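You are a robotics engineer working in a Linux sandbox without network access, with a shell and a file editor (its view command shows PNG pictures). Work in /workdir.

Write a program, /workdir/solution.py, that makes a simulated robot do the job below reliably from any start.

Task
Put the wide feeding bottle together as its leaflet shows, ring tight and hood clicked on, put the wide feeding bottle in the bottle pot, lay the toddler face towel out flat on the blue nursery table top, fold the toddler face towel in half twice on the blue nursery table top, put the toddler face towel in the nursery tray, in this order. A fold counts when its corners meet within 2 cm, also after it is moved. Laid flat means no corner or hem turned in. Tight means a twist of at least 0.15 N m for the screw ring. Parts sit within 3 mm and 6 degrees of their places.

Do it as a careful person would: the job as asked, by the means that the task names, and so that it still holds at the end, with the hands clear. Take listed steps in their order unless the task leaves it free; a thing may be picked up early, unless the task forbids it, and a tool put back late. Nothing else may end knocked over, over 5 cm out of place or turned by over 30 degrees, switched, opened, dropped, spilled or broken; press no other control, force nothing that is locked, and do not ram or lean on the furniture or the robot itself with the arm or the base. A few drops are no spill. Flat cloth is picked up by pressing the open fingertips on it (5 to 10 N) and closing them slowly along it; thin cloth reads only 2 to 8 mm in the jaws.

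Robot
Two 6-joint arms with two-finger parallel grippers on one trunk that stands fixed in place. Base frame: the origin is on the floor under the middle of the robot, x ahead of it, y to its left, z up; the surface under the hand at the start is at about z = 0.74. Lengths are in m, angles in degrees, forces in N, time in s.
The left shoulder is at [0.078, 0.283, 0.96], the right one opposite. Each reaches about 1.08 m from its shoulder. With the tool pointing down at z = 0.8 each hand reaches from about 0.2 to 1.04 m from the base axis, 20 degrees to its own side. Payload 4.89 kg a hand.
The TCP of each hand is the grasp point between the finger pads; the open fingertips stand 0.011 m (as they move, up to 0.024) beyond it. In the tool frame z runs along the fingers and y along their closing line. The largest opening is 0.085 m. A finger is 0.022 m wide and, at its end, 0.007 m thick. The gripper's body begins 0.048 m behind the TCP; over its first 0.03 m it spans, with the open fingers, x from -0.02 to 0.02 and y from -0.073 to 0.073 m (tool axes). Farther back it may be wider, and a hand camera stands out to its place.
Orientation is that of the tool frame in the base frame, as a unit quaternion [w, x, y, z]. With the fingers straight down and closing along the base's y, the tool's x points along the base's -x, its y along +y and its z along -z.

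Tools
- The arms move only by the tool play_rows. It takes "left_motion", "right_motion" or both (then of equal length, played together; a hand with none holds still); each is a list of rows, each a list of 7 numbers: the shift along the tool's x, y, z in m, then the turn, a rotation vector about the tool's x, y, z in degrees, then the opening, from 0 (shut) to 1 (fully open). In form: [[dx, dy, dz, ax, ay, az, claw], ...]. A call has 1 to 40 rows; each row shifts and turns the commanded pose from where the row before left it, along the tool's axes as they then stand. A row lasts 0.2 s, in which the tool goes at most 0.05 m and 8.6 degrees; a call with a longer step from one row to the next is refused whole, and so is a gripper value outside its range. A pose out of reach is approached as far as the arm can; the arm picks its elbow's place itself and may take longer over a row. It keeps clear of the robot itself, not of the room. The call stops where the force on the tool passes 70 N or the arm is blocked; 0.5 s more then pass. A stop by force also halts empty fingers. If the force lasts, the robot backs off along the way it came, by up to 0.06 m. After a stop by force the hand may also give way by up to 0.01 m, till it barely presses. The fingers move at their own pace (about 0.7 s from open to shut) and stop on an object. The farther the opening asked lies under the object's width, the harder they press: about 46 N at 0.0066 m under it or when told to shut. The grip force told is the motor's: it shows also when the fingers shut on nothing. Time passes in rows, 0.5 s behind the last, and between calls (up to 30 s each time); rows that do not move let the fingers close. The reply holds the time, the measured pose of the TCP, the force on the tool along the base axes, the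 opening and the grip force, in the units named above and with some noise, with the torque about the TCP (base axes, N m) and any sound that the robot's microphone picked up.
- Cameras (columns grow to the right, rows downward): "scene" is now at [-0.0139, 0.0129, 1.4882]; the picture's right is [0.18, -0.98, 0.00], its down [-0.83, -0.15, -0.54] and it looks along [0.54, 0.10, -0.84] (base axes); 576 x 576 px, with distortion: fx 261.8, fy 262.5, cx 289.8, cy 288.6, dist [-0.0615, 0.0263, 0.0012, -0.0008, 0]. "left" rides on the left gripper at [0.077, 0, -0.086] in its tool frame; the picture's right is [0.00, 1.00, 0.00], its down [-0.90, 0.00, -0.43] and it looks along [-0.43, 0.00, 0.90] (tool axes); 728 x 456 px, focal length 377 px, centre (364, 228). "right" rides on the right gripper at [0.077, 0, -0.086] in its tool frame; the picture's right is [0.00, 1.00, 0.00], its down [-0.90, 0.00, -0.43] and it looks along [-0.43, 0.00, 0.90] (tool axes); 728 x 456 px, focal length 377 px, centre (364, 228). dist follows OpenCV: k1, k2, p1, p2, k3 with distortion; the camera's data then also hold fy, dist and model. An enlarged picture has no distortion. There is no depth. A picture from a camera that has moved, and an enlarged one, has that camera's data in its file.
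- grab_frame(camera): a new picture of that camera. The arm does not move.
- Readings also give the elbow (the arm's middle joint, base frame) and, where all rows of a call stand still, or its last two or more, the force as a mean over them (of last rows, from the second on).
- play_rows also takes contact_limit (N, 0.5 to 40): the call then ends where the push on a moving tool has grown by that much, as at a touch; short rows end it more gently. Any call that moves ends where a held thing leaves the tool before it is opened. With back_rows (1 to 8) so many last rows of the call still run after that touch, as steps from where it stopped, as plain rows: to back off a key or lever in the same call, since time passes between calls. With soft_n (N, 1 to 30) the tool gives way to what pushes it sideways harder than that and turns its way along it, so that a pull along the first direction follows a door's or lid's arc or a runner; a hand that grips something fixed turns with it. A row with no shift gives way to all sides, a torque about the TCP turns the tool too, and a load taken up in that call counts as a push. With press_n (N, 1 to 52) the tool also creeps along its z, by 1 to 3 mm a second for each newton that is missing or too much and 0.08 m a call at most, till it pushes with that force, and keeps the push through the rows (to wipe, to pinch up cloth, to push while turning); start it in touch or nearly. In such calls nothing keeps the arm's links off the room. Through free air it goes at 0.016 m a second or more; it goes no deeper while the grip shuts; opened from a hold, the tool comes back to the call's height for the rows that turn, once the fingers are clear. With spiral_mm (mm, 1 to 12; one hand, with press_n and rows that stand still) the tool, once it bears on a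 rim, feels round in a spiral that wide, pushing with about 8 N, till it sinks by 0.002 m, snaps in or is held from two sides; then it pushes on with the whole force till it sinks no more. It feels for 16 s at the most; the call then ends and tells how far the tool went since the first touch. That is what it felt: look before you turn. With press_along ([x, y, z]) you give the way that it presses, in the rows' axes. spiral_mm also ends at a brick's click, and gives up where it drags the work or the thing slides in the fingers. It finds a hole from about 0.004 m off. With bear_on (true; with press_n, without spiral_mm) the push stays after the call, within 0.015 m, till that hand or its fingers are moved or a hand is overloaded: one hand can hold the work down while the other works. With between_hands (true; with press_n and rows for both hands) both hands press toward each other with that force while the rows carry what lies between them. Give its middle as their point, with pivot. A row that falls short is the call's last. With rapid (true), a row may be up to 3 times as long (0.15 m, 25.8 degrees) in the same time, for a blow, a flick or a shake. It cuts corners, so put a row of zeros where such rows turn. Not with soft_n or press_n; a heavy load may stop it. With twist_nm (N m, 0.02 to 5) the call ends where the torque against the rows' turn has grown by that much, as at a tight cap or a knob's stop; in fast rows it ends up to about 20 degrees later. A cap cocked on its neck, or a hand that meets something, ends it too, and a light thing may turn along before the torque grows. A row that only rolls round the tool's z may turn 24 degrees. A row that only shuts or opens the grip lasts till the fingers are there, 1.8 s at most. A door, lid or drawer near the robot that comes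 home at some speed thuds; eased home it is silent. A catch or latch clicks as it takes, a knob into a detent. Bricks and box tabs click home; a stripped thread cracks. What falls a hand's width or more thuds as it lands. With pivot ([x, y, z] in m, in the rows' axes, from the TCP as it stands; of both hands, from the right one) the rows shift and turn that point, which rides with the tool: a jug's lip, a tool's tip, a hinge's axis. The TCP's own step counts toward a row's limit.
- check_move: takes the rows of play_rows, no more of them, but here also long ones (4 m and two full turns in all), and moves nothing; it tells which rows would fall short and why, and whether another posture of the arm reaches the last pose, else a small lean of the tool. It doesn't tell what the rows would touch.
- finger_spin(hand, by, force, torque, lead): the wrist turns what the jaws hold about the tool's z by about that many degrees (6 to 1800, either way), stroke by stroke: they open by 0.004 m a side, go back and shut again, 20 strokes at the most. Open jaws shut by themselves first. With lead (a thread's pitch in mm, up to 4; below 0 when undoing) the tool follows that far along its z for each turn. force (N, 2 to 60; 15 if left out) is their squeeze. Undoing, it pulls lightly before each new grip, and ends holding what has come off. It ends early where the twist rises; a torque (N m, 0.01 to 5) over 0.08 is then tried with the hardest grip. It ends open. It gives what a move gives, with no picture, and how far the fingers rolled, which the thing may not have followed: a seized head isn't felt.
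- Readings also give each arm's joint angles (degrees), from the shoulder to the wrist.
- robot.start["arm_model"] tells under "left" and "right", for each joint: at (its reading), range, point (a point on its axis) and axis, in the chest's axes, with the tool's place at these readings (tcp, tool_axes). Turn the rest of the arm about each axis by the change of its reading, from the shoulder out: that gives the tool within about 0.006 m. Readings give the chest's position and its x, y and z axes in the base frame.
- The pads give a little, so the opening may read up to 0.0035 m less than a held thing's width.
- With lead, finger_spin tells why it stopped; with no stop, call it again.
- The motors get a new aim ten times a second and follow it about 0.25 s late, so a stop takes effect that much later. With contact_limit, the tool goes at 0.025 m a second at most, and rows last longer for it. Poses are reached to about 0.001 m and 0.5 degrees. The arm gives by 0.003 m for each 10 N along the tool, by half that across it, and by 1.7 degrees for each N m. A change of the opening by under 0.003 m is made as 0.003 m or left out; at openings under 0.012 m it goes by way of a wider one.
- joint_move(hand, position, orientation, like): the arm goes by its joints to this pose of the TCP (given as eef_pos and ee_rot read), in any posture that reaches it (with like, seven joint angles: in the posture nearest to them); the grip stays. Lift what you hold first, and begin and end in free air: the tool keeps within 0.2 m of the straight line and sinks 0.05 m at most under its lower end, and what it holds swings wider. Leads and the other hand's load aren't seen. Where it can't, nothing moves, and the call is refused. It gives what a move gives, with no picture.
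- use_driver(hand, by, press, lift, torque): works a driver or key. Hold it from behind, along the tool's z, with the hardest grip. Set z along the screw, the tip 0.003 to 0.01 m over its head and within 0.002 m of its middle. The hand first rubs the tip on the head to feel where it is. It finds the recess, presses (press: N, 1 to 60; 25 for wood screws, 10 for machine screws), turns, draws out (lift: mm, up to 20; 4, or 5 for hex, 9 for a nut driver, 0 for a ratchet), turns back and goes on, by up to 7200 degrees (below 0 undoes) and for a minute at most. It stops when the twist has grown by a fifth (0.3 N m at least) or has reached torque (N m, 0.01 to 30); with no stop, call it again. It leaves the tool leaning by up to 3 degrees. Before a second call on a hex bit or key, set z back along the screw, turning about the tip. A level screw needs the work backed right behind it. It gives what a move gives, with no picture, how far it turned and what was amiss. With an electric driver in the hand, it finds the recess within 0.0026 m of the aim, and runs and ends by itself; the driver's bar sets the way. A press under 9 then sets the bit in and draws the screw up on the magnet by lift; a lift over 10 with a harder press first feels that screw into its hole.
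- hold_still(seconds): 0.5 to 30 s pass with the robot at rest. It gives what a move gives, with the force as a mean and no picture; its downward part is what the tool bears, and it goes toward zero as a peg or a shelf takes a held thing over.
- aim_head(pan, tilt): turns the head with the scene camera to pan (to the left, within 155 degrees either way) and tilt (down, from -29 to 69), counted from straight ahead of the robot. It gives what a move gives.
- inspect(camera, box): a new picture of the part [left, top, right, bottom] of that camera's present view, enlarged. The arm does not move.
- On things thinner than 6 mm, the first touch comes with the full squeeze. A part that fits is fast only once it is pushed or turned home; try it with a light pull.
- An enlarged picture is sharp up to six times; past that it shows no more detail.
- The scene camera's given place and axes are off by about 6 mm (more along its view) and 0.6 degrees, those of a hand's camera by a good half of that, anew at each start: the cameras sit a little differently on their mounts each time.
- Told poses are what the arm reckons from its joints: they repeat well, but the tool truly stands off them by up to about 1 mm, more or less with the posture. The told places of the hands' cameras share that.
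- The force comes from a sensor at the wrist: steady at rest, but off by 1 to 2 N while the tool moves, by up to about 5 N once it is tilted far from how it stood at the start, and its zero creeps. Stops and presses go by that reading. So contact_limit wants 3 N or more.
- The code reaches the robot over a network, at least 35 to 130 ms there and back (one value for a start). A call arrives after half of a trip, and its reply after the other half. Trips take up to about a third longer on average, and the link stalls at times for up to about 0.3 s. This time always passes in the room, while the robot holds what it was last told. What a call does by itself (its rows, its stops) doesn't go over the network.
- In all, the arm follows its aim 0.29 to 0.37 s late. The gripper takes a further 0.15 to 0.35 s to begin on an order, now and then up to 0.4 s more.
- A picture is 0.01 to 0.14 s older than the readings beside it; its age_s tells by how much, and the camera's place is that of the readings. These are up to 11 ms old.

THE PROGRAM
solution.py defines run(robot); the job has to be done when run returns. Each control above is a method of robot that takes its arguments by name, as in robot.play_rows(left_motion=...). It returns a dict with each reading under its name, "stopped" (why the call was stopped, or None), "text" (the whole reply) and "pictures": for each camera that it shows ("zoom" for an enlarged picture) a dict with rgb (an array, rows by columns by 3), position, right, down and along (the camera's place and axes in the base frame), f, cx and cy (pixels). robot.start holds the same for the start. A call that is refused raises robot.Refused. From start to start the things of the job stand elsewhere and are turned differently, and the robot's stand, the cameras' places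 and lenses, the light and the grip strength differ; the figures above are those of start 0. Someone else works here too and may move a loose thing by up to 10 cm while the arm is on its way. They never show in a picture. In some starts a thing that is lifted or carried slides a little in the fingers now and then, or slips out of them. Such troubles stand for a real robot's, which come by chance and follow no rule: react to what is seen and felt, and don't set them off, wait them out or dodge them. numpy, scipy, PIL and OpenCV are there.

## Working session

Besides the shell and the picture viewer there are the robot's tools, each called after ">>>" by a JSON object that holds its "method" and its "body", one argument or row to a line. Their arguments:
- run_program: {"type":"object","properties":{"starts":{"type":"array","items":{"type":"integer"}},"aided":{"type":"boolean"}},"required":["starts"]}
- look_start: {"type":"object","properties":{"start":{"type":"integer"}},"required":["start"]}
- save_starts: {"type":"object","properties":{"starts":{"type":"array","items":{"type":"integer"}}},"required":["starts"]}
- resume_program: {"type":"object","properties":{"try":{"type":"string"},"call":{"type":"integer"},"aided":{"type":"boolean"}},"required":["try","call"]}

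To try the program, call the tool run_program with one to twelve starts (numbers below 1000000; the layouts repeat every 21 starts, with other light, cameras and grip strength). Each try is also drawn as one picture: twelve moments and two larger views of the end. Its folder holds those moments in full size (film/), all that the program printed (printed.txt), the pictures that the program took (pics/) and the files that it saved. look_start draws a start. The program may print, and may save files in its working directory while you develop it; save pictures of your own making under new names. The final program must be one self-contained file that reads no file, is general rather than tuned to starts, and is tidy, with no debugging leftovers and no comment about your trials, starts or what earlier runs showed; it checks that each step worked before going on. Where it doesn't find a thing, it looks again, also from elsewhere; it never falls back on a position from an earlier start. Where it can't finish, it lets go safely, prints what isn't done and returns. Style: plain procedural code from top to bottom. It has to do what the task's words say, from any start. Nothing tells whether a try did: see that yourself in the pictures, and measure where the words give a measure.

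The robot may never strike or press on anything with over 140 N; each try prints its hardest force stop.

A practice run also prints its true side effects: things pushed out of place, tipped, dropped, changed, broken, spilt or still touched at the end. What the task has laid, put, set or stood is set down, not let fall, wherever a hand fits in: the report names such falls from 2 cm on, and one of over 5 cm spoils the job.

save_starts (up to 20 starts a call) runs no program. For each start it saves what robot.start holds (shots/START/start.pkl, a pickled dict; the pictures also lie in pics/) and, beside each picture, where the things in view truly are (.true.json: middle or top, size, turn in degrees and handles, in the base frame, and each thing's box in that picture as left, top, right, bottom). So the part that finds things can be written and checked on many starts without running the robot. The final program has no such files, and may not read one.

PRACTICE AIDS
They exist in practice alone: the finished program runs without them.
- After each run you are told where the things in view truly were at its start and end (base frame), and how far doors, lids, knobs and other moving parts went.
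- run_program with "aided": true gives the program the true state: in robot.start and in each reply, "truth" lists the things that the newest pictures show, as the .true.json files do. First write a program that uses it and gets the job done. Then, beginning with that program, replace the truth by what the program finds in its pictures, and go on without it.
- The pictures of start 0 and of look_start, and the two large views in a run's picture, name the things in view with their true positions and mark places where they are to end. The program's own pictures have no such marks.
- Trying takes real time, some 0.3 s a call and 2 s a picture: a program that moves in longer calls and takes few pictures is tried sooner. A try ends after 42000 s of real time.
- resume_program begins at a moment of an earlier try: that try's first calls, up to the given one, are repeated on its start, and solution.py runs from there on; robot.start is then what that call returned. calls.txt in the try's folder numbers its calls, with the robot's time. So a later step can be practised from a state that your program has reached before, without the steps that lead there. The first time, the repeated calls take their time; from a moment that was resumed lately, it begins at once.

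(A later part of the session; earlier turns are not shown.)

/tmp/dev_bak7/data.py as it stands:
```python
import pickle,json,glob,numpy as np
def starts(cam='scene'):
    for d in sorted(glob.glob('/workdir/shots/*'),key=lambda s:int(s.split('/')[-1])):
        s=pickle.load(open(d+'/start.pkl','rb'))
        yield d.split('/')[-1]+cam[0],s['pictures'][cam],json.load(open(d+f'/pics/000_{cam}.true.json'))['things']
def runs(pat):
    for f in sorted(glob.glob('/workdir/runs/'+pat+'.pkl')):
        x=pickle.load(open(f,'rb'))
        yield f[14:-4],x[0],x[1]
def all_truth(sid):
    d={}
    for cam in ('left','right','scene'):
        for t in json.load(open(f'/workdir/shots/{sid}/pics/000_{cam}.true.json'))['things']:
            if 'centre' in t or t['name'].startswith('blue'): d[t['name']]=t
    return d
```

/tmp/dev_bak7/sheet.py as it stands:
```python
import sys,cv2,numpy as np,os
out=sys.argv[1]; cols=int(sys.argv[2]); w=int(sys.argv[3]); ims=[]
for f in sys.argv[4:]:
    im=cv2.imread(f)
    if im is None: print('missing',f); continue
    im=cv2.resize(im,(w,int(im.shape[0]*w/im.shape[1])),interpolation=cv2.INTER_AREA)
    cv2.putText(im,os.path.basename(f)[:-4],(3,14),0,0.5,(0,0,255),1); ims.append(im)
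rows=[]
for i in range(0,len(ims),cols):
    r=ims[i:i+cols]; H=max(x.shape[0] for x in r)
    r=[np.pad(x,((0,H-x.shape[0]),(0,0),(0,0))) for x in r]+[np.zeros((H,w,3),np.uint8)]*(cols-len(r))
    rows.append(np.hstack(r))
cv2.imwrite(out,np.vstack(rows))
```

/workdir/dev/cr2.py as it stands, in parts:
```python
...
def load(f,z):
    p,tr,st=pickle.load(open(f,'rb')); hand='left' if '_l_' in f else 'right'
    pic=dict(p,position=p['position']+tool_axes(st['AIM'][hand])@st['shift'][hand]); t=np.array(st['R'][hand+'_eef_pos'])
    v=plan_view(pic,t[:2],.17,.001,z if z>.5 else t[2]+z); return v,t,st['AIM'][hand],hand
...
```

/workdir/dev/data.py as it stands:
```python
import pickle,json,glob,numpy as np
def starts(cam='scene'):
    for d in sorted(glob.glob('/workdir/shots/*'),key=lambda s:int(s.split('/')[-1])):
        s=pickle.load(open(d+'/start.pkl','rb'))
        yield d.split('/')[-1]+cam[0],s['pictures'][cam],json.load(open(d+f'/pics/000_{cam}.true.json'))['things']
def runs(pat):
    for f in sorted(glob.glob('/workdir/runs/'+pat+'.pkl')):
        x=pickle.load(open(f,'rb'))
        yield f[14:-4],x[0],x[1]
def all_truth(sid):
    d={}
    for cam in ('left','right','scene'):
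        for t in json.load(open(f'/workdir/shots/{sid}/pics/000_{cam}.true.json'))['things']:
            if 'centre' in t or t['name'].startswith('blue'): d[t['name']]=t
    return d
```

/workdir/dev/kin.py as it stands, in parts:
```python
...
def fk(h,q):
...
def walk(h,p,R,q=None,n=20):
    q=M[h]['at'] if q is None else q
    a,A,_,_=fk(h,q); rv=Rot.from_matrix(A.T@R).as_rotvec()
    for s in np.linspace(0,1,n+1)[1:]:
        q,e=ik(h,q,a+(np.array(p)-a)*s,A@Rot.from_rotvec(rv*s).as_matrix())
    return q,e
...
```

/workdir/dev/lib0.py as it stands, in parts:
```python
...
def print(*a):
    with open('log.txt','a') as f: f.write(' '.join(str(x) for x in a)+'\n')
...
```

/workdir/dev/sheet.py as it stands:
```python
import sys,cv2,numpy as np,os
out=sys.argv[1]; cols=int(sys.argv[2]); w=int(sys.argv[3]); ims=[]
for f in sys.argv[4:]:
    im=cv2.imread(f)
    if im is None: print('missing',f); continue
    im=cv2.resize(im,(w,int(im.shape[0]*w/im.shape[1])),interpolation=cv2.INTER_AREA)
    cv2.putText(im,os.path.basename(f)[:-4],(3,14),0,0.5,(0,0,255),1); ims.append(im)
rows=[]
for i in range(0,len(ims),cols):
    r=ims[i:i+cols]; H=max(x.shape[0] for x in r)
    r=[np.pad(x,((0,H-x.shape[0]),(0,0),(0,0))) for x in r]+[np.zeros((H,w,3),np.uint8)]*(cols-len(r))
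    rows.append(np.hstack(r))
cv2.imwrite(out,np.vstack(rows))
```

```bash
cd /workdir; python3 - <<'E'
import sys; sys.path.insert(0,'dev')
import data,numpy as np
for s in range(21):
    T=data.all_truth(s); tb=T['blue nursery table top']['top']
    f=lambda n: np.round(T[n]['centre'][:2],2).tolist() if n in T else None
    print(s,'front %.2f'%(tb[0]-.365),'basket',f('small towel basket'),'tray',f('nursery tray'),'pot',f('bottle pot'),'leaf',f('bottle leaflet'))
E
python3 dev/sheet.py /tmp/a.png 3 600 shots/0/pics/*scene.png shots/9/pics/*scene.png shots/20/pics/*scene.png 2>&1 | tail -1; ls shots/0 shots/0/pics
```

```text
0 front 0.29 basket [0.53, 0.51] tray [0.59, -0.21] pot [0.37, -0.14] leaf [0.85, 0.16]
1 front 0.39 basket [0.65, 0.45] tray [0.69, -0.27] pot [0.48, -0.11] leaf None
2 front 0.34 basket [0.56, 0.41] tray [0.71, -0.33] pot [0.5, -0.34] leaf None
3 front 0.29 basket [0.55, 0.35] tray [0.56, -0.24] pot [0.35, -0.27] leaf [0.81, -0.04]
4 front 0.39 basket [0.62, 0.36] tray [0.69, -0.29] pot [0.46, -0.19] leaf None
5 front 0.39 basket [0.69, 0.41] tray [0.64, -0.26] pot [0.46, -0.3] leaf [0.96, -0.01]
6 front 0.29 basket [0.54, 0.46] tray [0.58, -0.27] pot [0.37, -0.25] leaf [0.85, 0.05]
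7 front 0.39 basket [0.71, 0.31] tray [0.77, -0.37] pot [0.47, -0.1] leaf None
8 front 0.29 basket [0.53, 0.4] tray [0.55, -0.3] pot [0.39, 0.02] leaf [0.86, 0.1]
9 front 0.29 basket [0.55, 0.52] tray [0.54, -0.21] pot [0.43, 0.09] leaf [0.86, 0.2]
10 front 0.39 basket [0.69, 0.38] tray [0.65, -0.37] pot [0.45, -0.26] leaf None
11 front 0.29 basket [0.55, 0.36] tray [0.49, -0.36] pot [0.41, 0.03] leaf [0.83, -0.11]
12 front 0.29 basket [0.53, 0.36] tray [0.64, -0.31] pot [0.41, -0.27] leaf [0.86, 0.07]
13 front 0.24 basket [0.48, 0.52] tray [0.6, -0.19] pot [0.3, -0.12] leaf [0.8, 0.21]
14 front 0.39 basket [0.63, 0.46] tray [0.66, -0.25] pot [0.49, 0.03] leaf None
15 front 0.34 basket [0.62, 0.41] tray [0.64, -0.23] pot [0.44, -0.25] leaf None
16 front 0.29 basket [0.55, 0.33] tray [0.64, -0.37] pot [0.38, -0.24] leaf [0.82, 0.05]
17 front 0.34 basket [0.63, 0.3] tray [0.61, -0.37] pot [0.4, -0.27] leaf None
18 front 0.44 basket [0.67, 0.36] tray [0.83, -0.26] pot [0.64, -0.28] leaf None
19 front 0.39 basket [0.62, 0.52] tray [0.66, -0.16] pot [0.45, -0.14] leaf None
20 front 0.34 basket [0.62, 0.39] tray [0.64, -0.38] pot [0.43, -0.34] leaf None
shots/0:
pics
start.pkl

shots/0/pics:
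000_left.json
000_left.png
000_left.true.json
000_right.json
000_right.png
000_right.true.json
000_scene.json
000_scene.png
000_scene.true.json
```

```bash
cd /workdir; cat dev/cr2.py dev/cr.py dev/fl.py dev/tsheet.sh; cat dev/mk.sh; cat dev/lg.py; for s in 0 5 9 13 18 20; do python3 -c "
import pickle;d=pickle.load(open('shots/$s/start.pkl','rb'));print({k:v for k,v in d.items() if 'head' in k}, d['pictures']['scene']['position'])"; done
```

```text
import sys,pickle,glob,numpy as np,cv2
exec(open('/workdir/solution.py').read().split('# ================= dev')[0])
num=lambda g:int(g.split('/')[-1].split('_')[0])
def load(f,z):
    p,tr,st=pickle.load(open(f,'rb')); hand='left' if '_l_' in f else 'right'
    pic=dict(p,position=p['position']+tool_axes(st['AIM'][hand])@st['shift'][hand]); t=np.array(st['R'][hand+'_eef_pos'])
    v=plan_view(pic,t[:2],.17,.001,z if z>.5 else t[2]+z); return v,t,st['AIM'][hand],hand
def corners(d,n,after=True):
    fs=sorted(glob.glob(d+'/*_s_*.pkl'),key=num); f=[g for g in fs if num(g)>n][0] if after else [g for g in fs if num(g)<n][-1]
    return np.array([q for q in pickle.load(open(f,'rb'))[1] if 'own_corners' in q][0]['own_corners'])
for f in sorted(glob.glob('runs/02[2-4]*/*_shot_let_go.pkl')):
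    d=f.rsplit('/',1)[0]; n=num(f); v,t,aim,hand=load(f,CLOTH)
    if n==53: continue
    before=corners(d,n,False); end=corners(d,n)
    g=[g for g in sorted(glob.glob(d+f'/*_{hand[0]}_shot_pinch.pkl'),key=num) if num(g)<n][-1]
    v0,t0,aim0,_=load(g,-0.021); c0=corners(d,num(g),False)
    way=heading(aim[3]+90); way*=np.sign(way@(t-t0)[:2]); out=-heading(aim[3])
    two=len(glob.glob(d+f'/{n+1:03d}_r_shot_let*')+glob.glob(d+f'/{n-1:03d}_l_shot_let*'))>0
    pts=grid(t[:2],.17,.001)[cv2.morphologyEx(v['cloth'].astype(np.uint8),cv2.MORPH_OPEN,np.ones((3,3),np.uint8))>0]
    a,o=(pts-t[:2])@way,(pts-t[:2])@out
    if two:
        mv=np.argmin(np.linalg.norm(c0[:,:2]-t0[:2],axis=1)); sy=min([k for k in range(4) if k!=mv],key=lambda k:np.linalg.norm(before[k,:2]-t[:2]))
        p0=grid(t0[:2],.17,.001)[v0['cloth']]; a0,o0=(p0-t0[:2])@way,(p0-t0[:2])@out
        ins=np.sort(o0[np.abs(a0)<.006])[-10]
        side=np.sort(o[a>.02])[-30]; band=(o>side-.035)&(o<side-.005)
        front=np.sort(a[band])[-30]; back=np.sort(a[band])[30]
        print(d[5:],hand[0],'inset true %.0f seen %.0f final %.0f | side true %.0f seen %.0f | front true %.0f seen %.0f | d %.0f err %.0f lands %.0f staymove %.0f'%tuple(1000*np.array([(c0[mv]-t0)[:2]@out,ins,(end[mv]-t)[:2]@out,(before[sy]-t)[:2]@out,side,(before[sy]-t)[:2]@way,front,front-back,(end[mv]-end[sy])[:2]@way,(end[mv]-t)[:2]@way,(end[sy]-before[sy])[:2]@way])))
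    else:
        side=np.sort(o)[-30]; band=(o>side-.05)&(o<side-.015)
        front=np.sort(a[band])[-30]; back=np.sort(a[band])[30]; k=np.argsort(end[:,2])
        print(d[5:],'B front %.0f back %.0f d %.0f'%(front*1000,back*1000,(front-back)*1000),'along',np.round(((end[k]-t)[:,:2]@way-front)*1000),'out',np.round(((end[k]-t)[:,:2]@out-side)*1000),'z',np.round(end[k,2]*1000-740))
import sys,pickle,glob,numpy as np,cv2
exec(open('/workdir/solution.py').read().split('# ================= dev')[0])
ims=[]
for f in sys.argv[1:]:
    p,tr,st=pickle.load(open(f,'rb')); hand='left' if '_l_' in f else 'right'
    pic=dict(p,position=p['position']+tool_axes(st['AIM'][hand])@st['shift'][hand]); t=np.array(st['R'][hand+'_eef_pos'])
    half=.16; at=pixels(pic,grid(t[:2],half,.001),CLOTH).astype(np.float32)
    im=cv2.remap(p['rgb'],at[...,0],at[...,1],cv2.INTER_LINEAR)[::-1,::-1,::-1].copy()
    d=f.rsplit('/',1)[0]; n=int(f.split('/')[-1].split('_')[0])
    nxt=[g for g in sorted(glob.glob(d+'/*_s_*.pkl'),key=lambda g:int(g.split('/')[-1].split('_')[0])) if int(g.split('/')[-1].split('_')[0])>n][0]
    c=[q for q in pickle.load(open(nxt,'rb'))[1] if 'own_corners' in q][0]['own_corners']
    for k,q in enumerate(c):
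        ij=(half-(np.array(q[:2])-t[:2]))*1000; cv2.circle(im,(int(ij[1]),int(ij[0])),3,(0,0,255),1)
    cv2.putText(im,d[5:].replace('start','')+f' {n}',(2,12),0,.45,(255,0,0),1); ims.append(im)
cols=6; ims+=[np.zeros_like(ims[0])]*(-len(ims)%cols)
cv2.imwrite('/tmp/a.png',np.vstack([np.hstack(ims[i:i+cols]) for i in range(0,len(ims),cols)]))
"""fold log: only the lines that tell about folds; corner offsets in the towel's frame"""
import sys,re,subprocess,numpy as np,os
for d in sys.argv[1:]:
    out=subprocess.run(['python3','/workdir/dev/lg.py',d+'/log.txt'],capture_output=True,text=True,env=dict(os.environ,W='400')).stdout.split('\n')
    for l in out:
        if re.search(r'hover|park|survey|look_at_towel area',l) or re.fullmatch(r'#\d+ PIC\w',l): continue
        l=re.sub(r' (bottle|sleeve|vent|teat|ring|hood|pot)\([^)]*\)','',l)
        m=re.search(r'towel ((\([^)]*\) ){4})',l)
        if m:
            c=np.array([[float(v) for v in q.split(',')] for q in re.findall(r'\(([^)]*)\)',m.group(1))])
            dd=np.linalg.norm(c[:,None,:2]-c[:,:2],axis=-1)
            if dd.max()<70: l+=f' SPREAD {dd.max():.0f}'
        print(l[:170])
#!/bin/bash
# tsheet.sh out cols size rundirs... : towel states (repeats left out), one block of rows per run
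out=$1; cols=$2; size=$3; shift 3; cd /workdir
python3 - "$out" "$cols" "$size" "$@" <<'P'
import sys,glob,pickle,numpy as np,cv2
sys.path.insert(0,'dev'); import tv
out,cols,size=sys.argv[1],int(sys.argv[2]),int(sys.argv[3]); ims=[]
for d in sys.argv[4:]:
    old=None; k=0
    for f in sorted(glob.glob(d+'/*_s_look_at_towel_*.pkl'),key=lambda f:int(f.split('/')[-1].split('_')[0]))[1::2]:
        t=[t for t in pickle.load(open(f,'rb'))[1] or [] if 'own_corners' in t]
        c=np.array(t[0]['own_corners']) if t else None
        if c is not None and (old is None or np.abs(c-old).max()>0.012):
            if old is not None: ims.append(tv.tile(f,size,0.25))
            old=c
        elif c is None:
            k+=1
            if k>2: ims.append(tv.tile(f,size,0.25))
ims+=[np.zeros((size,size,3),np.uint8)]*(-len(ims)%cols)
cv2.imwrite(out,np.vstack([np.hstack(ims[i:i+cols]) for i in range(0,len(ims),cols)]))
P
#!/bin/bash
cd /workdir; cat "$@" > solution.py; python3 -m py_compile solution.py
import sys,re,os
W=int(os.environ.get('W',150))
for f in sys.argv[1:] or ['/dev/stdin']:
  for l in open(f):
    l=l.rstrip()
    if l.startswith('    glance'): l=' '.join(l.split()[:3])+' '+' '.join(w for w in l.split()[3:] if w.startswith(l.split()[1]))
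    for a,b in [(r'<\w+',''),(r'PIC \d+_(\w)\w*',r'PIC\1'),(r"\{'contact_limit': (\d+)\}",r'cl\1'),(r"\{'press_n': (\d+)\}",r'pr\1'),(r' \(\w+ hand\)',''),(' +',' ')]+([] if os.environ.get('T') else [(r' T\([^)]*\)',''),(r'F\([^)]*,([-0-9.]*)\)',r'F\1')]): l=re.sub(a,b,l)
    print(l[:W])
{'head pan, tilt': [10.2, 57.0]} [-0.0139  0.0129  1.4882]
{'head pan, tilt': [4.2, 49.0]} [-0.0045  0.006   1.4991]
{'head pan, tilt': [11.0, 52.3]} [-0.009   0.015   1.4945]
{'head pan, tilt': [12.6, 54.0]} [-0.0112  0.0166  1.4921]
{'head pan, tilt': [3.5, 46.8]} [-0.0023  0.0051  1.5022]
{'head pan, tilt': [1.7, 46.5]} [-0.002   0.0025  1.5027]
```

```bash
cd /workdir; ls runs/024_start21/*.jpg | grep -E "swing_over|let_go|pinch" | head -30;  python3 dev/fl.py runs/024_start21 | tail -60
```

```text
runs/024_start21/306_s_pinch_fold_lengthwise.jpg
runs/024_start21/307_l_shot_pinch.jpg
runs/024_start21/308_r_shot_pinch.jpg
runs/024_start21/310_l_corner_below_swing_over.jpg
runs/024_start21/311_r_corner_below_swing_over.jpg
runs/024_start21/313_s_let_go_swing_over.jpg
runs/024_start21/314_l_shot_let_go.jpg
runs/024_start21/315_r_shot_let_go.jpg
runs/024_start21/329_s_pinch_fold_across.jpg
runs/024_start21/330_l_shot_pinch.jpg
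runs/024_start21/343_s_pinch_fold_across.jpg
runs/024_start21/344_l_shot_pinch.jpg
runs/024_start21/358_s_pinch_fold_across.jpg
runs/024_start21/359_l_shot_pinch.jpg
runs/024_start21/361_l_corner_below_swing_over.jpg
runs/024_start21/363_s_let_go_swing_over.jpg
runs/024_start21/364_l_shot_let_go.jpg
runs/024_start21/376_s_pinch_grip_folded.jpg
runs/024_start21/377_r_shot_pinch.jpg
 corner_below d(5.5,-14.4) 134
 outermost (432.1,334.4) way(-18.3,-98.3)
 outermost (432.1,334.4) way(-18.3,-98.3)
#323 676s pinch:1110 L(490.8,308.5,778.5) o70.3 F0.6
#324 678s pinch:1114 L(490.3,308,770.4) o70.3 F0.8 pr7
#325 680s pinch:1114 L(490.3,307.2,763.9) o70.3 F1 pr7
#326 682s pinch:1114 L(490.3,306.9,759.5) o70.7 F8.3 pr7
#327 685s pinch:1119 L(485.6,277.2,770.1) o7.2 F10.7 pr7
#328 687s pinch:1120 L(483.7,276.3,781.9) o6.5 F0
#329 PICs towel (429,289,795) (459,300,751) (370,12,743) (368,5,760) open 0.46
#331 690s let_go:1125 L(484.2,276.5,924.4) o70.3 F0.2
#333 PICs towel (434,328,743) (444,330,743) (370,12,743) (368,5,760) open 0.51
 box_of 140.2,342.4 fill 0.93
 corner_below d(5.9,-9.2) 96
 outermost (431.9,331.7) way(-18,-98.4)
 outermost (431.9,331.7) way(-18,-98.4)
#338 699s pinch:1110 L(490.8,305.4,778) o70.3 F0.5
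#339 701s pinch:1114 L(490.1,304.2,766.6) o70.3 F0.6 pr7
#340 703s pinch:1114 L(490.1,303.5,760.4) o70.7 F5.8 pr7
#341 706s pinch:1119 L(484.7,272.8,768.7) o6.8 F6.8 pr7
#342 707s pinch:1120 L(484.1,272.5,782.2) o6.8 F0.4
#343 PICs towel (437,302,799) (454,301,762) (371,16,743) (369,9,760) open 0.46
#345 710s let_go:1125 L(484.5,271.7,924.4) o70.7 F0.6
#347 PICs towel (436,333,745) (445,334,743) (371,16,743) (369,9,760) open 0.51
 box_of 138.6,341.1 fill 0.95
 corner_below d(5.9,-7) 98
 outermost (434.3,336) way(-18.5,-98.3)
 outermost (434.3,336) way(-18.5,-98.3)
#352 718s pinch:1110 L(492.9,309.5,778) o70.7 F0.8
#353 720s pinch:1114 L(492.3,308.1,769.3) o70.7 F0.9 pr7
#354 723s pinch:1114 L(492.7,307.5,761.9) o70.7 F0.6 pr7
#355 725s pinch:1114 L(492.6,307.1,760.7) o71.1 F6.2 pr7
#356 727s pinch:1119 L(487.1,276.7,768.5) o7.2 F7 pr7
#357 729s pinch:1120 L(485.8,276.3,781.7) o7.2 F0.2
#358 PICs towel (441,307,787) (448,301,771) (372,20,743) (371,13,760) open 0.45
#360 732s follow:1343 L(458.3,135.8,862.5) o7.2 F0.2
#361 PICl towel (409,162,865) (419,160,851) (372,20,743) (371,13,760) open 0.29
 corner_below d(2.1,1) 80
 outermost (368,3.5) way(-18.5,-98.3)
#362 735s follow:1343 L(440.3,42.5,791.2) o7.2 F0.5
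#363 PICs towel (390,67,794) (401,67,780) (369,13,743) (367,7,759) open 0.26 SPREAD 69
#365 738s let_go:1125 L(440.6,41.8,925.1) o65.0 F0.6
 fold_across => True
#367 PICs towel (371,-6,759) (382,10,767) (369,13,743) (365,7,754) open 0.28 SPREAD 19
 box_of 151.4,180.1 fill 0.87
#371 748s pinch:1110 R(459.3,139.9,785.3) o85.1 F0.2
#372 750s pinch:1114 R(459.1,137.6,771.4) o85.1 F0.5 pr7
#373 752s pinch:1114 R(458.8,135.7,758) o85.5 F5.2 pr7
#374 754s pinch:1119 R(453.2,99.2,773.9) o13.7 F8.7 pr7
#375 756s pinch:1120 R(452.8,98.2,785.3) o12.9 F0.1
#376 PICs towel (373,-11,759) (384,4,767) (371,8,743) (367,2,754) open 0.22 SPREAD 19
#378 765s lay_folded:1419 R(593.8,-227.2,834.9) o12.5 F0
#379 767s lay_folded:1419 R(603.6,-151,788.3) o12.5 F-0.4
#380 771s lay_folded:1424 R(607.8,-123.8,924.7) o40.3 F0.7
#382 PICs towel (531,-274,764) (531,-256,773) (523,-260,747) (522,-266,759) open 0.26 SPREAD 18
 box_of 159,172.4 fill 0.87
 put_in_tray => True
TOWEL DONE
END wall 4416
```

```bash
cd /workdir; python3 dev/cr2.py; python3 dev/sheet.py /tmp/a.png 3 620 runs/024_start21/31[345]*.jpg runs/024_start21/36[34]*.jpg runs/024_start21/37[67]*.jpg runs/024_start21/30[67]*.jpg
```

```text
022_start4 l inset true 16 seen 26 final 17 | side true 27 seen 28 | front true 50 seen 49 | d 138 err -3 lands 47 staymove 0
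022_start4 r inset true 14 seen 23 final 21 | side true 11 seen 13 | front true 55 seen 55 | d 135 err -7 lands 48 staymove 0
022_start4 B front 29 back -128 d 157 along [-9.  1. 28. 12.] out [ -1.  -6. -13. -11.] z [ 3.  6.  8. 26.]
023_start4 l inset true 15 seen 28 final 17 | side true 27 seen 26 | front true 41 seen 41 | d 138 err -3 lands 37 staymove -1
023_start4 r inset true 10 seen 21 final 10 | side true 4 seen 6 | front true 49 seen 48 | d 134 err -3 lands 47 staymove 1
023_start4 B front 50 back -126 d 176 along [ -9.  -3.   3. -13.] out [-1. -4. -5. -3.] z [ 3.  7. 15. 27.]
024_start21 l inset true 13 seen 21 final 16 | side true 27 seen 26 | front true 38 seen 41 | d 125 err 12 lands 50 staymove 0
024_start21 r inset true 17 seen 16 final 10 | side true 1 seen 2 | front true 40 seen 38 | d 132 err 2 lands 42 staymove -0
024_start21 B front 53 back -131 d 184 along [-10.  -4.   8. -10.] out [  0.   3.  -5. -13.] z [ 3. 14. 19. 27.]
024_start24 l inset true 7 seen 24 final 8 | side true 29 seen 26 | front true 27 seen 31 | d 139 err -7 lands 19 staymove -1
024_start24 r inset true 11 seen 23 final 21 | side true 4 seen 3 | front true 36 seen 35 | d 140 err -16 lands 19 staymove -1
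024_start24 B front 56 back -138 d 194 along [-18.  -4. -19. -19.] out [ -2. -18. -12.  -2.] z [ 3. 11. 19. 23.]
024_start24 l inset true 15 seen 22 final 16 | side true 32 seen 28 | front true 27 seen 31 | d 167 err 17 lands 43 staymove -1
024_start24 r inset true 15 seen 19 final 15 | side true 1 seen 1 | front true 37 seen 40 | d 164 err -7 lands 33 staymove 3
024_start24 B front 38 back -91 d 129 along [-13.  28.   2.   4.] out [-166. -152. -165. -143.] z [ 3.  5.  6. 51.]
024_start29 l inset true 8 seen 20 final 7 | side true 33 seen 29 | front true 31 seen 34 | d 123 err 19 lands 51 staymove 0
024_start29 r inset true 8 seen 17 final 20 | side true 7 seen 5 | front true 42 seen 43 | d 133 err -6 lands 36 staymove 1
024_start29 B front 29 back -135 d 164 along [ -6. -17.   9.  10.] out [-11.  -6.   5. -14.] z [ 3.  3. 14. 22.]
024_start32 l inset true 15 seen 21 final 12 | side true 33 seen 31 | front true 38 seen 40 | d 171 err -82 lands -44 staymove 0
024_start32 r inset true 17 seen 20 final 18 | side true 0 seen 3 | front true 54 seen 52 | d 165 err -71 lands -17 staymove 0
024_start32 B front 65 back -92 d 157 along [-11. -48.   5. -23.] out [  0. -12. -72. -80.] z [ 5. 16. 17. 24.]
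```

View /tmp/a.png

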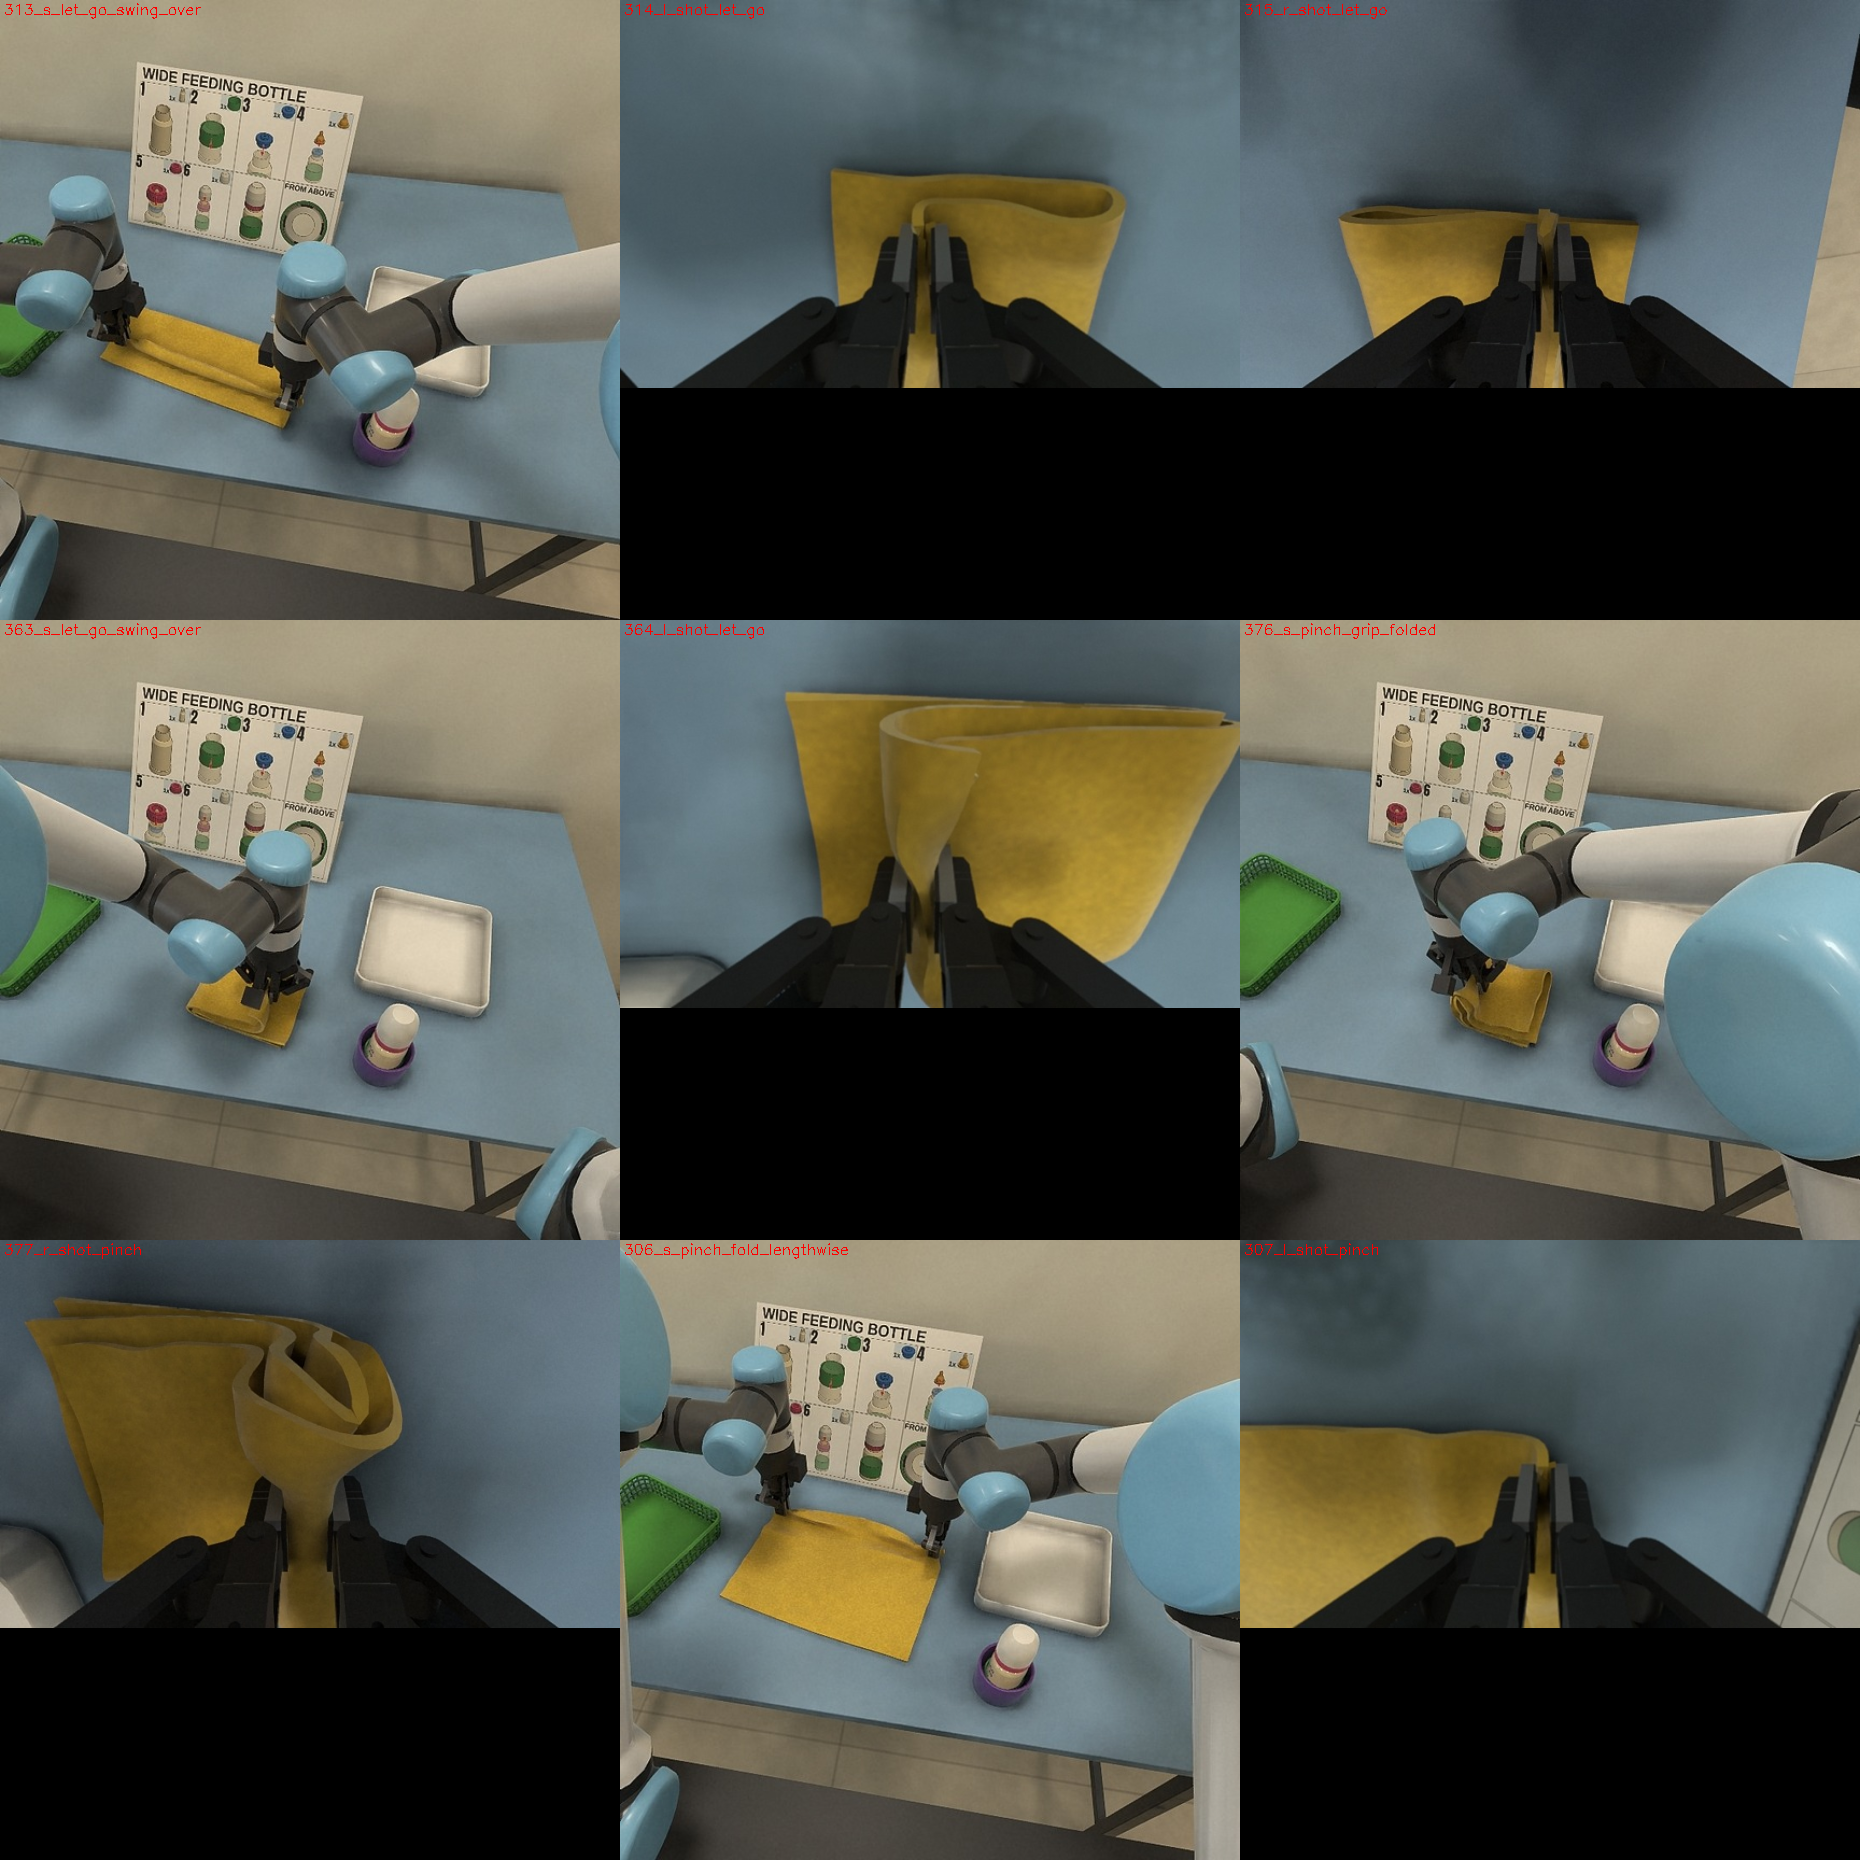

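```bash
cd /workdir; python3 - <<'E'
import pickle,glob
f=sorted(glob.glob('runs/024_start21/*_s_*.pkl'),key=lambda g:int(g.split('/')[-1].split('_')[0]))[-1]
p,tr,st=pickle.load(open(f,'rb'))
for t in tr:
    if 'own_corners' in t or 'tray' in t['name']: print(t)
E
ls runs/024_start21 | grep -v -E "jpg|pkl"; cat > /tmp/k2.py <<'E'
import sys; sys.path.insert(0,'dev')
import kin,numpy as np
from scipy.spatial.transform import Rotation as Rot
np.set_printoptions(precision=2,suppress=True,linewidth=200)
FD=np.diag([-1.,1,-1])
def ax(y,t,l=0): return Rot.from_euler('ZYX',[y,t,l],degrees=True).as_matrix()@FD
for yaw,off,z in ((-55,.18,1.08),(-20,.18,1.08),(-38,.11,.98),(-38,0,.98),(-38,.11,1.3),(-50,.11,.98),(-50,.11,1.3)):
  for d in ((0,0),(-.08,.08),(.08,-.08),(-.08,-.08)):
    if off==.18 and d!=(0,0): continue
    P=np.array([.6+d[0],-.07+d[1],z])-off*np.array([np.cos(np.radians(yaw)),np.sin(np.radians(yaw)),0])
    q,e=kin.walk('left',P,ax(yaw,-80),n=10); a,A,pts,_=kin.fk('left',q)
    print(yaw,off,z,d,'e%.3f'%e,q.round(),'el',pts[3],'w1',pts[4],'w2',pts[5])
for t in (-15,-20,-25):
    q,e=kin.walk('left',[.6,.07,1.385],ax(-50,t),n=10); print(t,'e%.3f'%e,q.round())
E
python3 /tmp/k2.py
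```

```text
{'name': 'toddler face towel', 'centre': [0.598, -0.195, 0.757], 'corners': [[0.674, -0.126, 0.751], [0.551, -0.106, 0.761], [0.522, -0.266, 0.759], [0.651, -0.286, 0.75]], 'top_z': 0.779, 'own_corners': [[0.531, -0.274, 0.764], [0.531, -0.256, 0.773], [0.523, -0.26, 0.747], [0.522, -0.266, 0.759]], 'lies_open': 0.26}
{'name': 'nursery tray', 'top': [0.592, -0.212, 0.744], 'size': [0.204, 0.214], 'yaw': -98.0}
calls.txt
film
film.png
log.txt
pics
printed.txt
solution.py
-55 0.18 1.08 (0, 0) e0.000 [  3.  13.   0. 139. 226.  39. -13.] el [0.16 0.41 1.37] w1 [0.34 0.4  1.03] w2 [0.33 0.27 1.03]
-20 0.18 1.08 (0, 0) e0.000 [ 46.  19.   0. 131. 229. 116.   5.] el [0.15 0.32 1.36] w1 [0.29 0.17 1.02] w2 [0.19 0.09 1.02]
-38 0.11 0.98 (0, 0) e0.000 [ 26.  36.   0. 131. 246.  78.  -2.] el [0.28 0.31 1.3 ] w1 [0.36 0.27 0.92] w2 [0.31 0.15 0.92]
-38 0.11 0.98 (-0.08, 0.08) e0.000 [ 17.  33.   0. 149. 262.  69.  -4.] el [0.28 0.35 1.32] w1 [0.26 0.35 0.92] w2 [0.23 0.23 0.92]
-38 0.11 0.98 (0.08, -0.08) e0.000 [ 30.  42.   0. 111. 234.  82.  -1.] el [0.3  0.27 1.27] w1 [0.45 0.18 0.92] w2 [0.39 0.07 0.92]
-38 0.11 0.98 (-0.08, -0.08) e0.000 [ 43.  37.   0. 128. 244.  95.   1.] el [0.24 0.24 1.3 ] w1 [0.32 0.17 0.92] w2 [0.23 0.08 0.92]
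-38 0 0.98 (0, 0) e0.000 [ 28.  42.   0. 112. 234.  81.  -2.] el [0.31 0.28 1.28] w1 [0.46 0.2  0.92] w2 [0.4  0.09 0.92]
-38 0 0.98 (-0.08, 0.08) e0.000 [ 23.  36.   0. 131. 247.  76.  -3.] el [0.28 0.32 1.31] w1 [0.37 0.28 0.92] w2 [0.32 0.16 0.92]
-38 0 0.98 (0.08, -0.08) e0.000 [ 32.  51.   0.  91. 221.  84.  -1.] el [0.34 0.24 1.23] w1 [0.54 0.11 0.92] w2 [0.48 0.01 0.92]
-38 0 0.98 (-0.08, -0.08) e0.000 [ 42.  43.   0. 110. 233.  94.   1.] el [0.27 0.22 1.27] w1 [0.4  0.1  0.92] w2 [0.32 0.01 0.92]
-38 0.11 1.3 (0, 0) e0.000 [ 26.  -3.   0. 114. 191.  78.  -2.] el [0.03 0.42 1.38] w1 [0.36 0.27 1.24] w2 [0.31 0.15 1.24]
-38 0.11 1.3 (-0.08, 0.08) e0.000 [ 17. -22.   0. 129. 186.  69.  -4.] el [-0.1   0.46  1.35] w1 [0.26 0.35 1.24] w2 [0.23 0.23 1.24]
-38 0.11 1.3 (0.08, -0.08) e0.000 [ 30.  12.   0.  97. 190.  82.  -1.] el [0.13 0.37 1.38] w1 [0.45 0.18 1.24] w2 [0.39 0.07 1.24]
-38 0.11 1.3 (-0.08, -0.08) e0.000 [ 43.  -1.   0. 112. 191.  95.   1.] el [0.05 0.42 1.38] w1 [0.32 0.17 1.24] w2 [0.23 0.08 1.24]
-50 0.11 0.98 (0, 0) e0.000 [ 15.  36.   0. 130. 244.  56.  -7.] el [0.3  0.35 1.3 ] w1 [0.39 0.33 0.92] w2 [0.36 0.2  0.92]
-50 0.11 0.98 (-0.08, 0.08) e0.000 [  2.  33.   0. 149. 257.  43. -11.] el [0.29 0.4  1.32] w1 [0.28 0.4  0.93] w2 [0.27 0.28 0.93]
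-50 0.11 0.98 (0.08, -0.08) e0.000 [ 22.  42.   0. 111. 232.  62.  -5.] el [0.32 0.31 1.27] w1 [0.49 0.24 0.92] w2 [0.44 0.12 0.92]
-50 0.11 0.98 (-0.08, -0.08) e0.000 [ 32.  36.   0. 130. 246.  72.  -3.] el [0.27 0.28 1.3 ] w1 [0.35 0.23 0.92] w2 [0.28 0.13 0.92]
-50 0.11 1.3 (0, 0) e0.000 [ 15.  -3.   0. 114. 189.  56.  -7.] el [0.03 0.42 1.38] w1 [0.39 0.33 1.24] w2 [0.36 0.2  1.24]
-50 0.11 1.3 (-0.08, 0.08) e0.000 [  2. -22.   0. 128. 181.  43. -11.] el [-0.1   0.42  1.35] w1 [0.28 0.4  1.25] w2 [0.27 0.28 1.25]
-50 0.11 1.3 (0.08, -0.08) e0.000 [ 22.  12.   0.  97. 188.  62.  -5.] el [0.14 0.38 1.38] w1 [0.49 0.24 1.24] w2 [0.44 0.12 1.24]
-50 0.11 1.3 (-0.08, -0.08) e0.000 [ 32.  -3.   0. 114. 191.  72.  -3.] el [0.04 0.43 1.38] w1 [0.35 0.23 1.24] w2 [0.28 0.13 1.24]
-15 e0.000 [ 18.  23.   0.  28.  64.  82. -31.]
-20 e0.000 [ 17.  17.   0.  39.  73.  79. -32.]
-25 e0.000 [ 16.  13.   0.  47.  81.  76. -32.]
```

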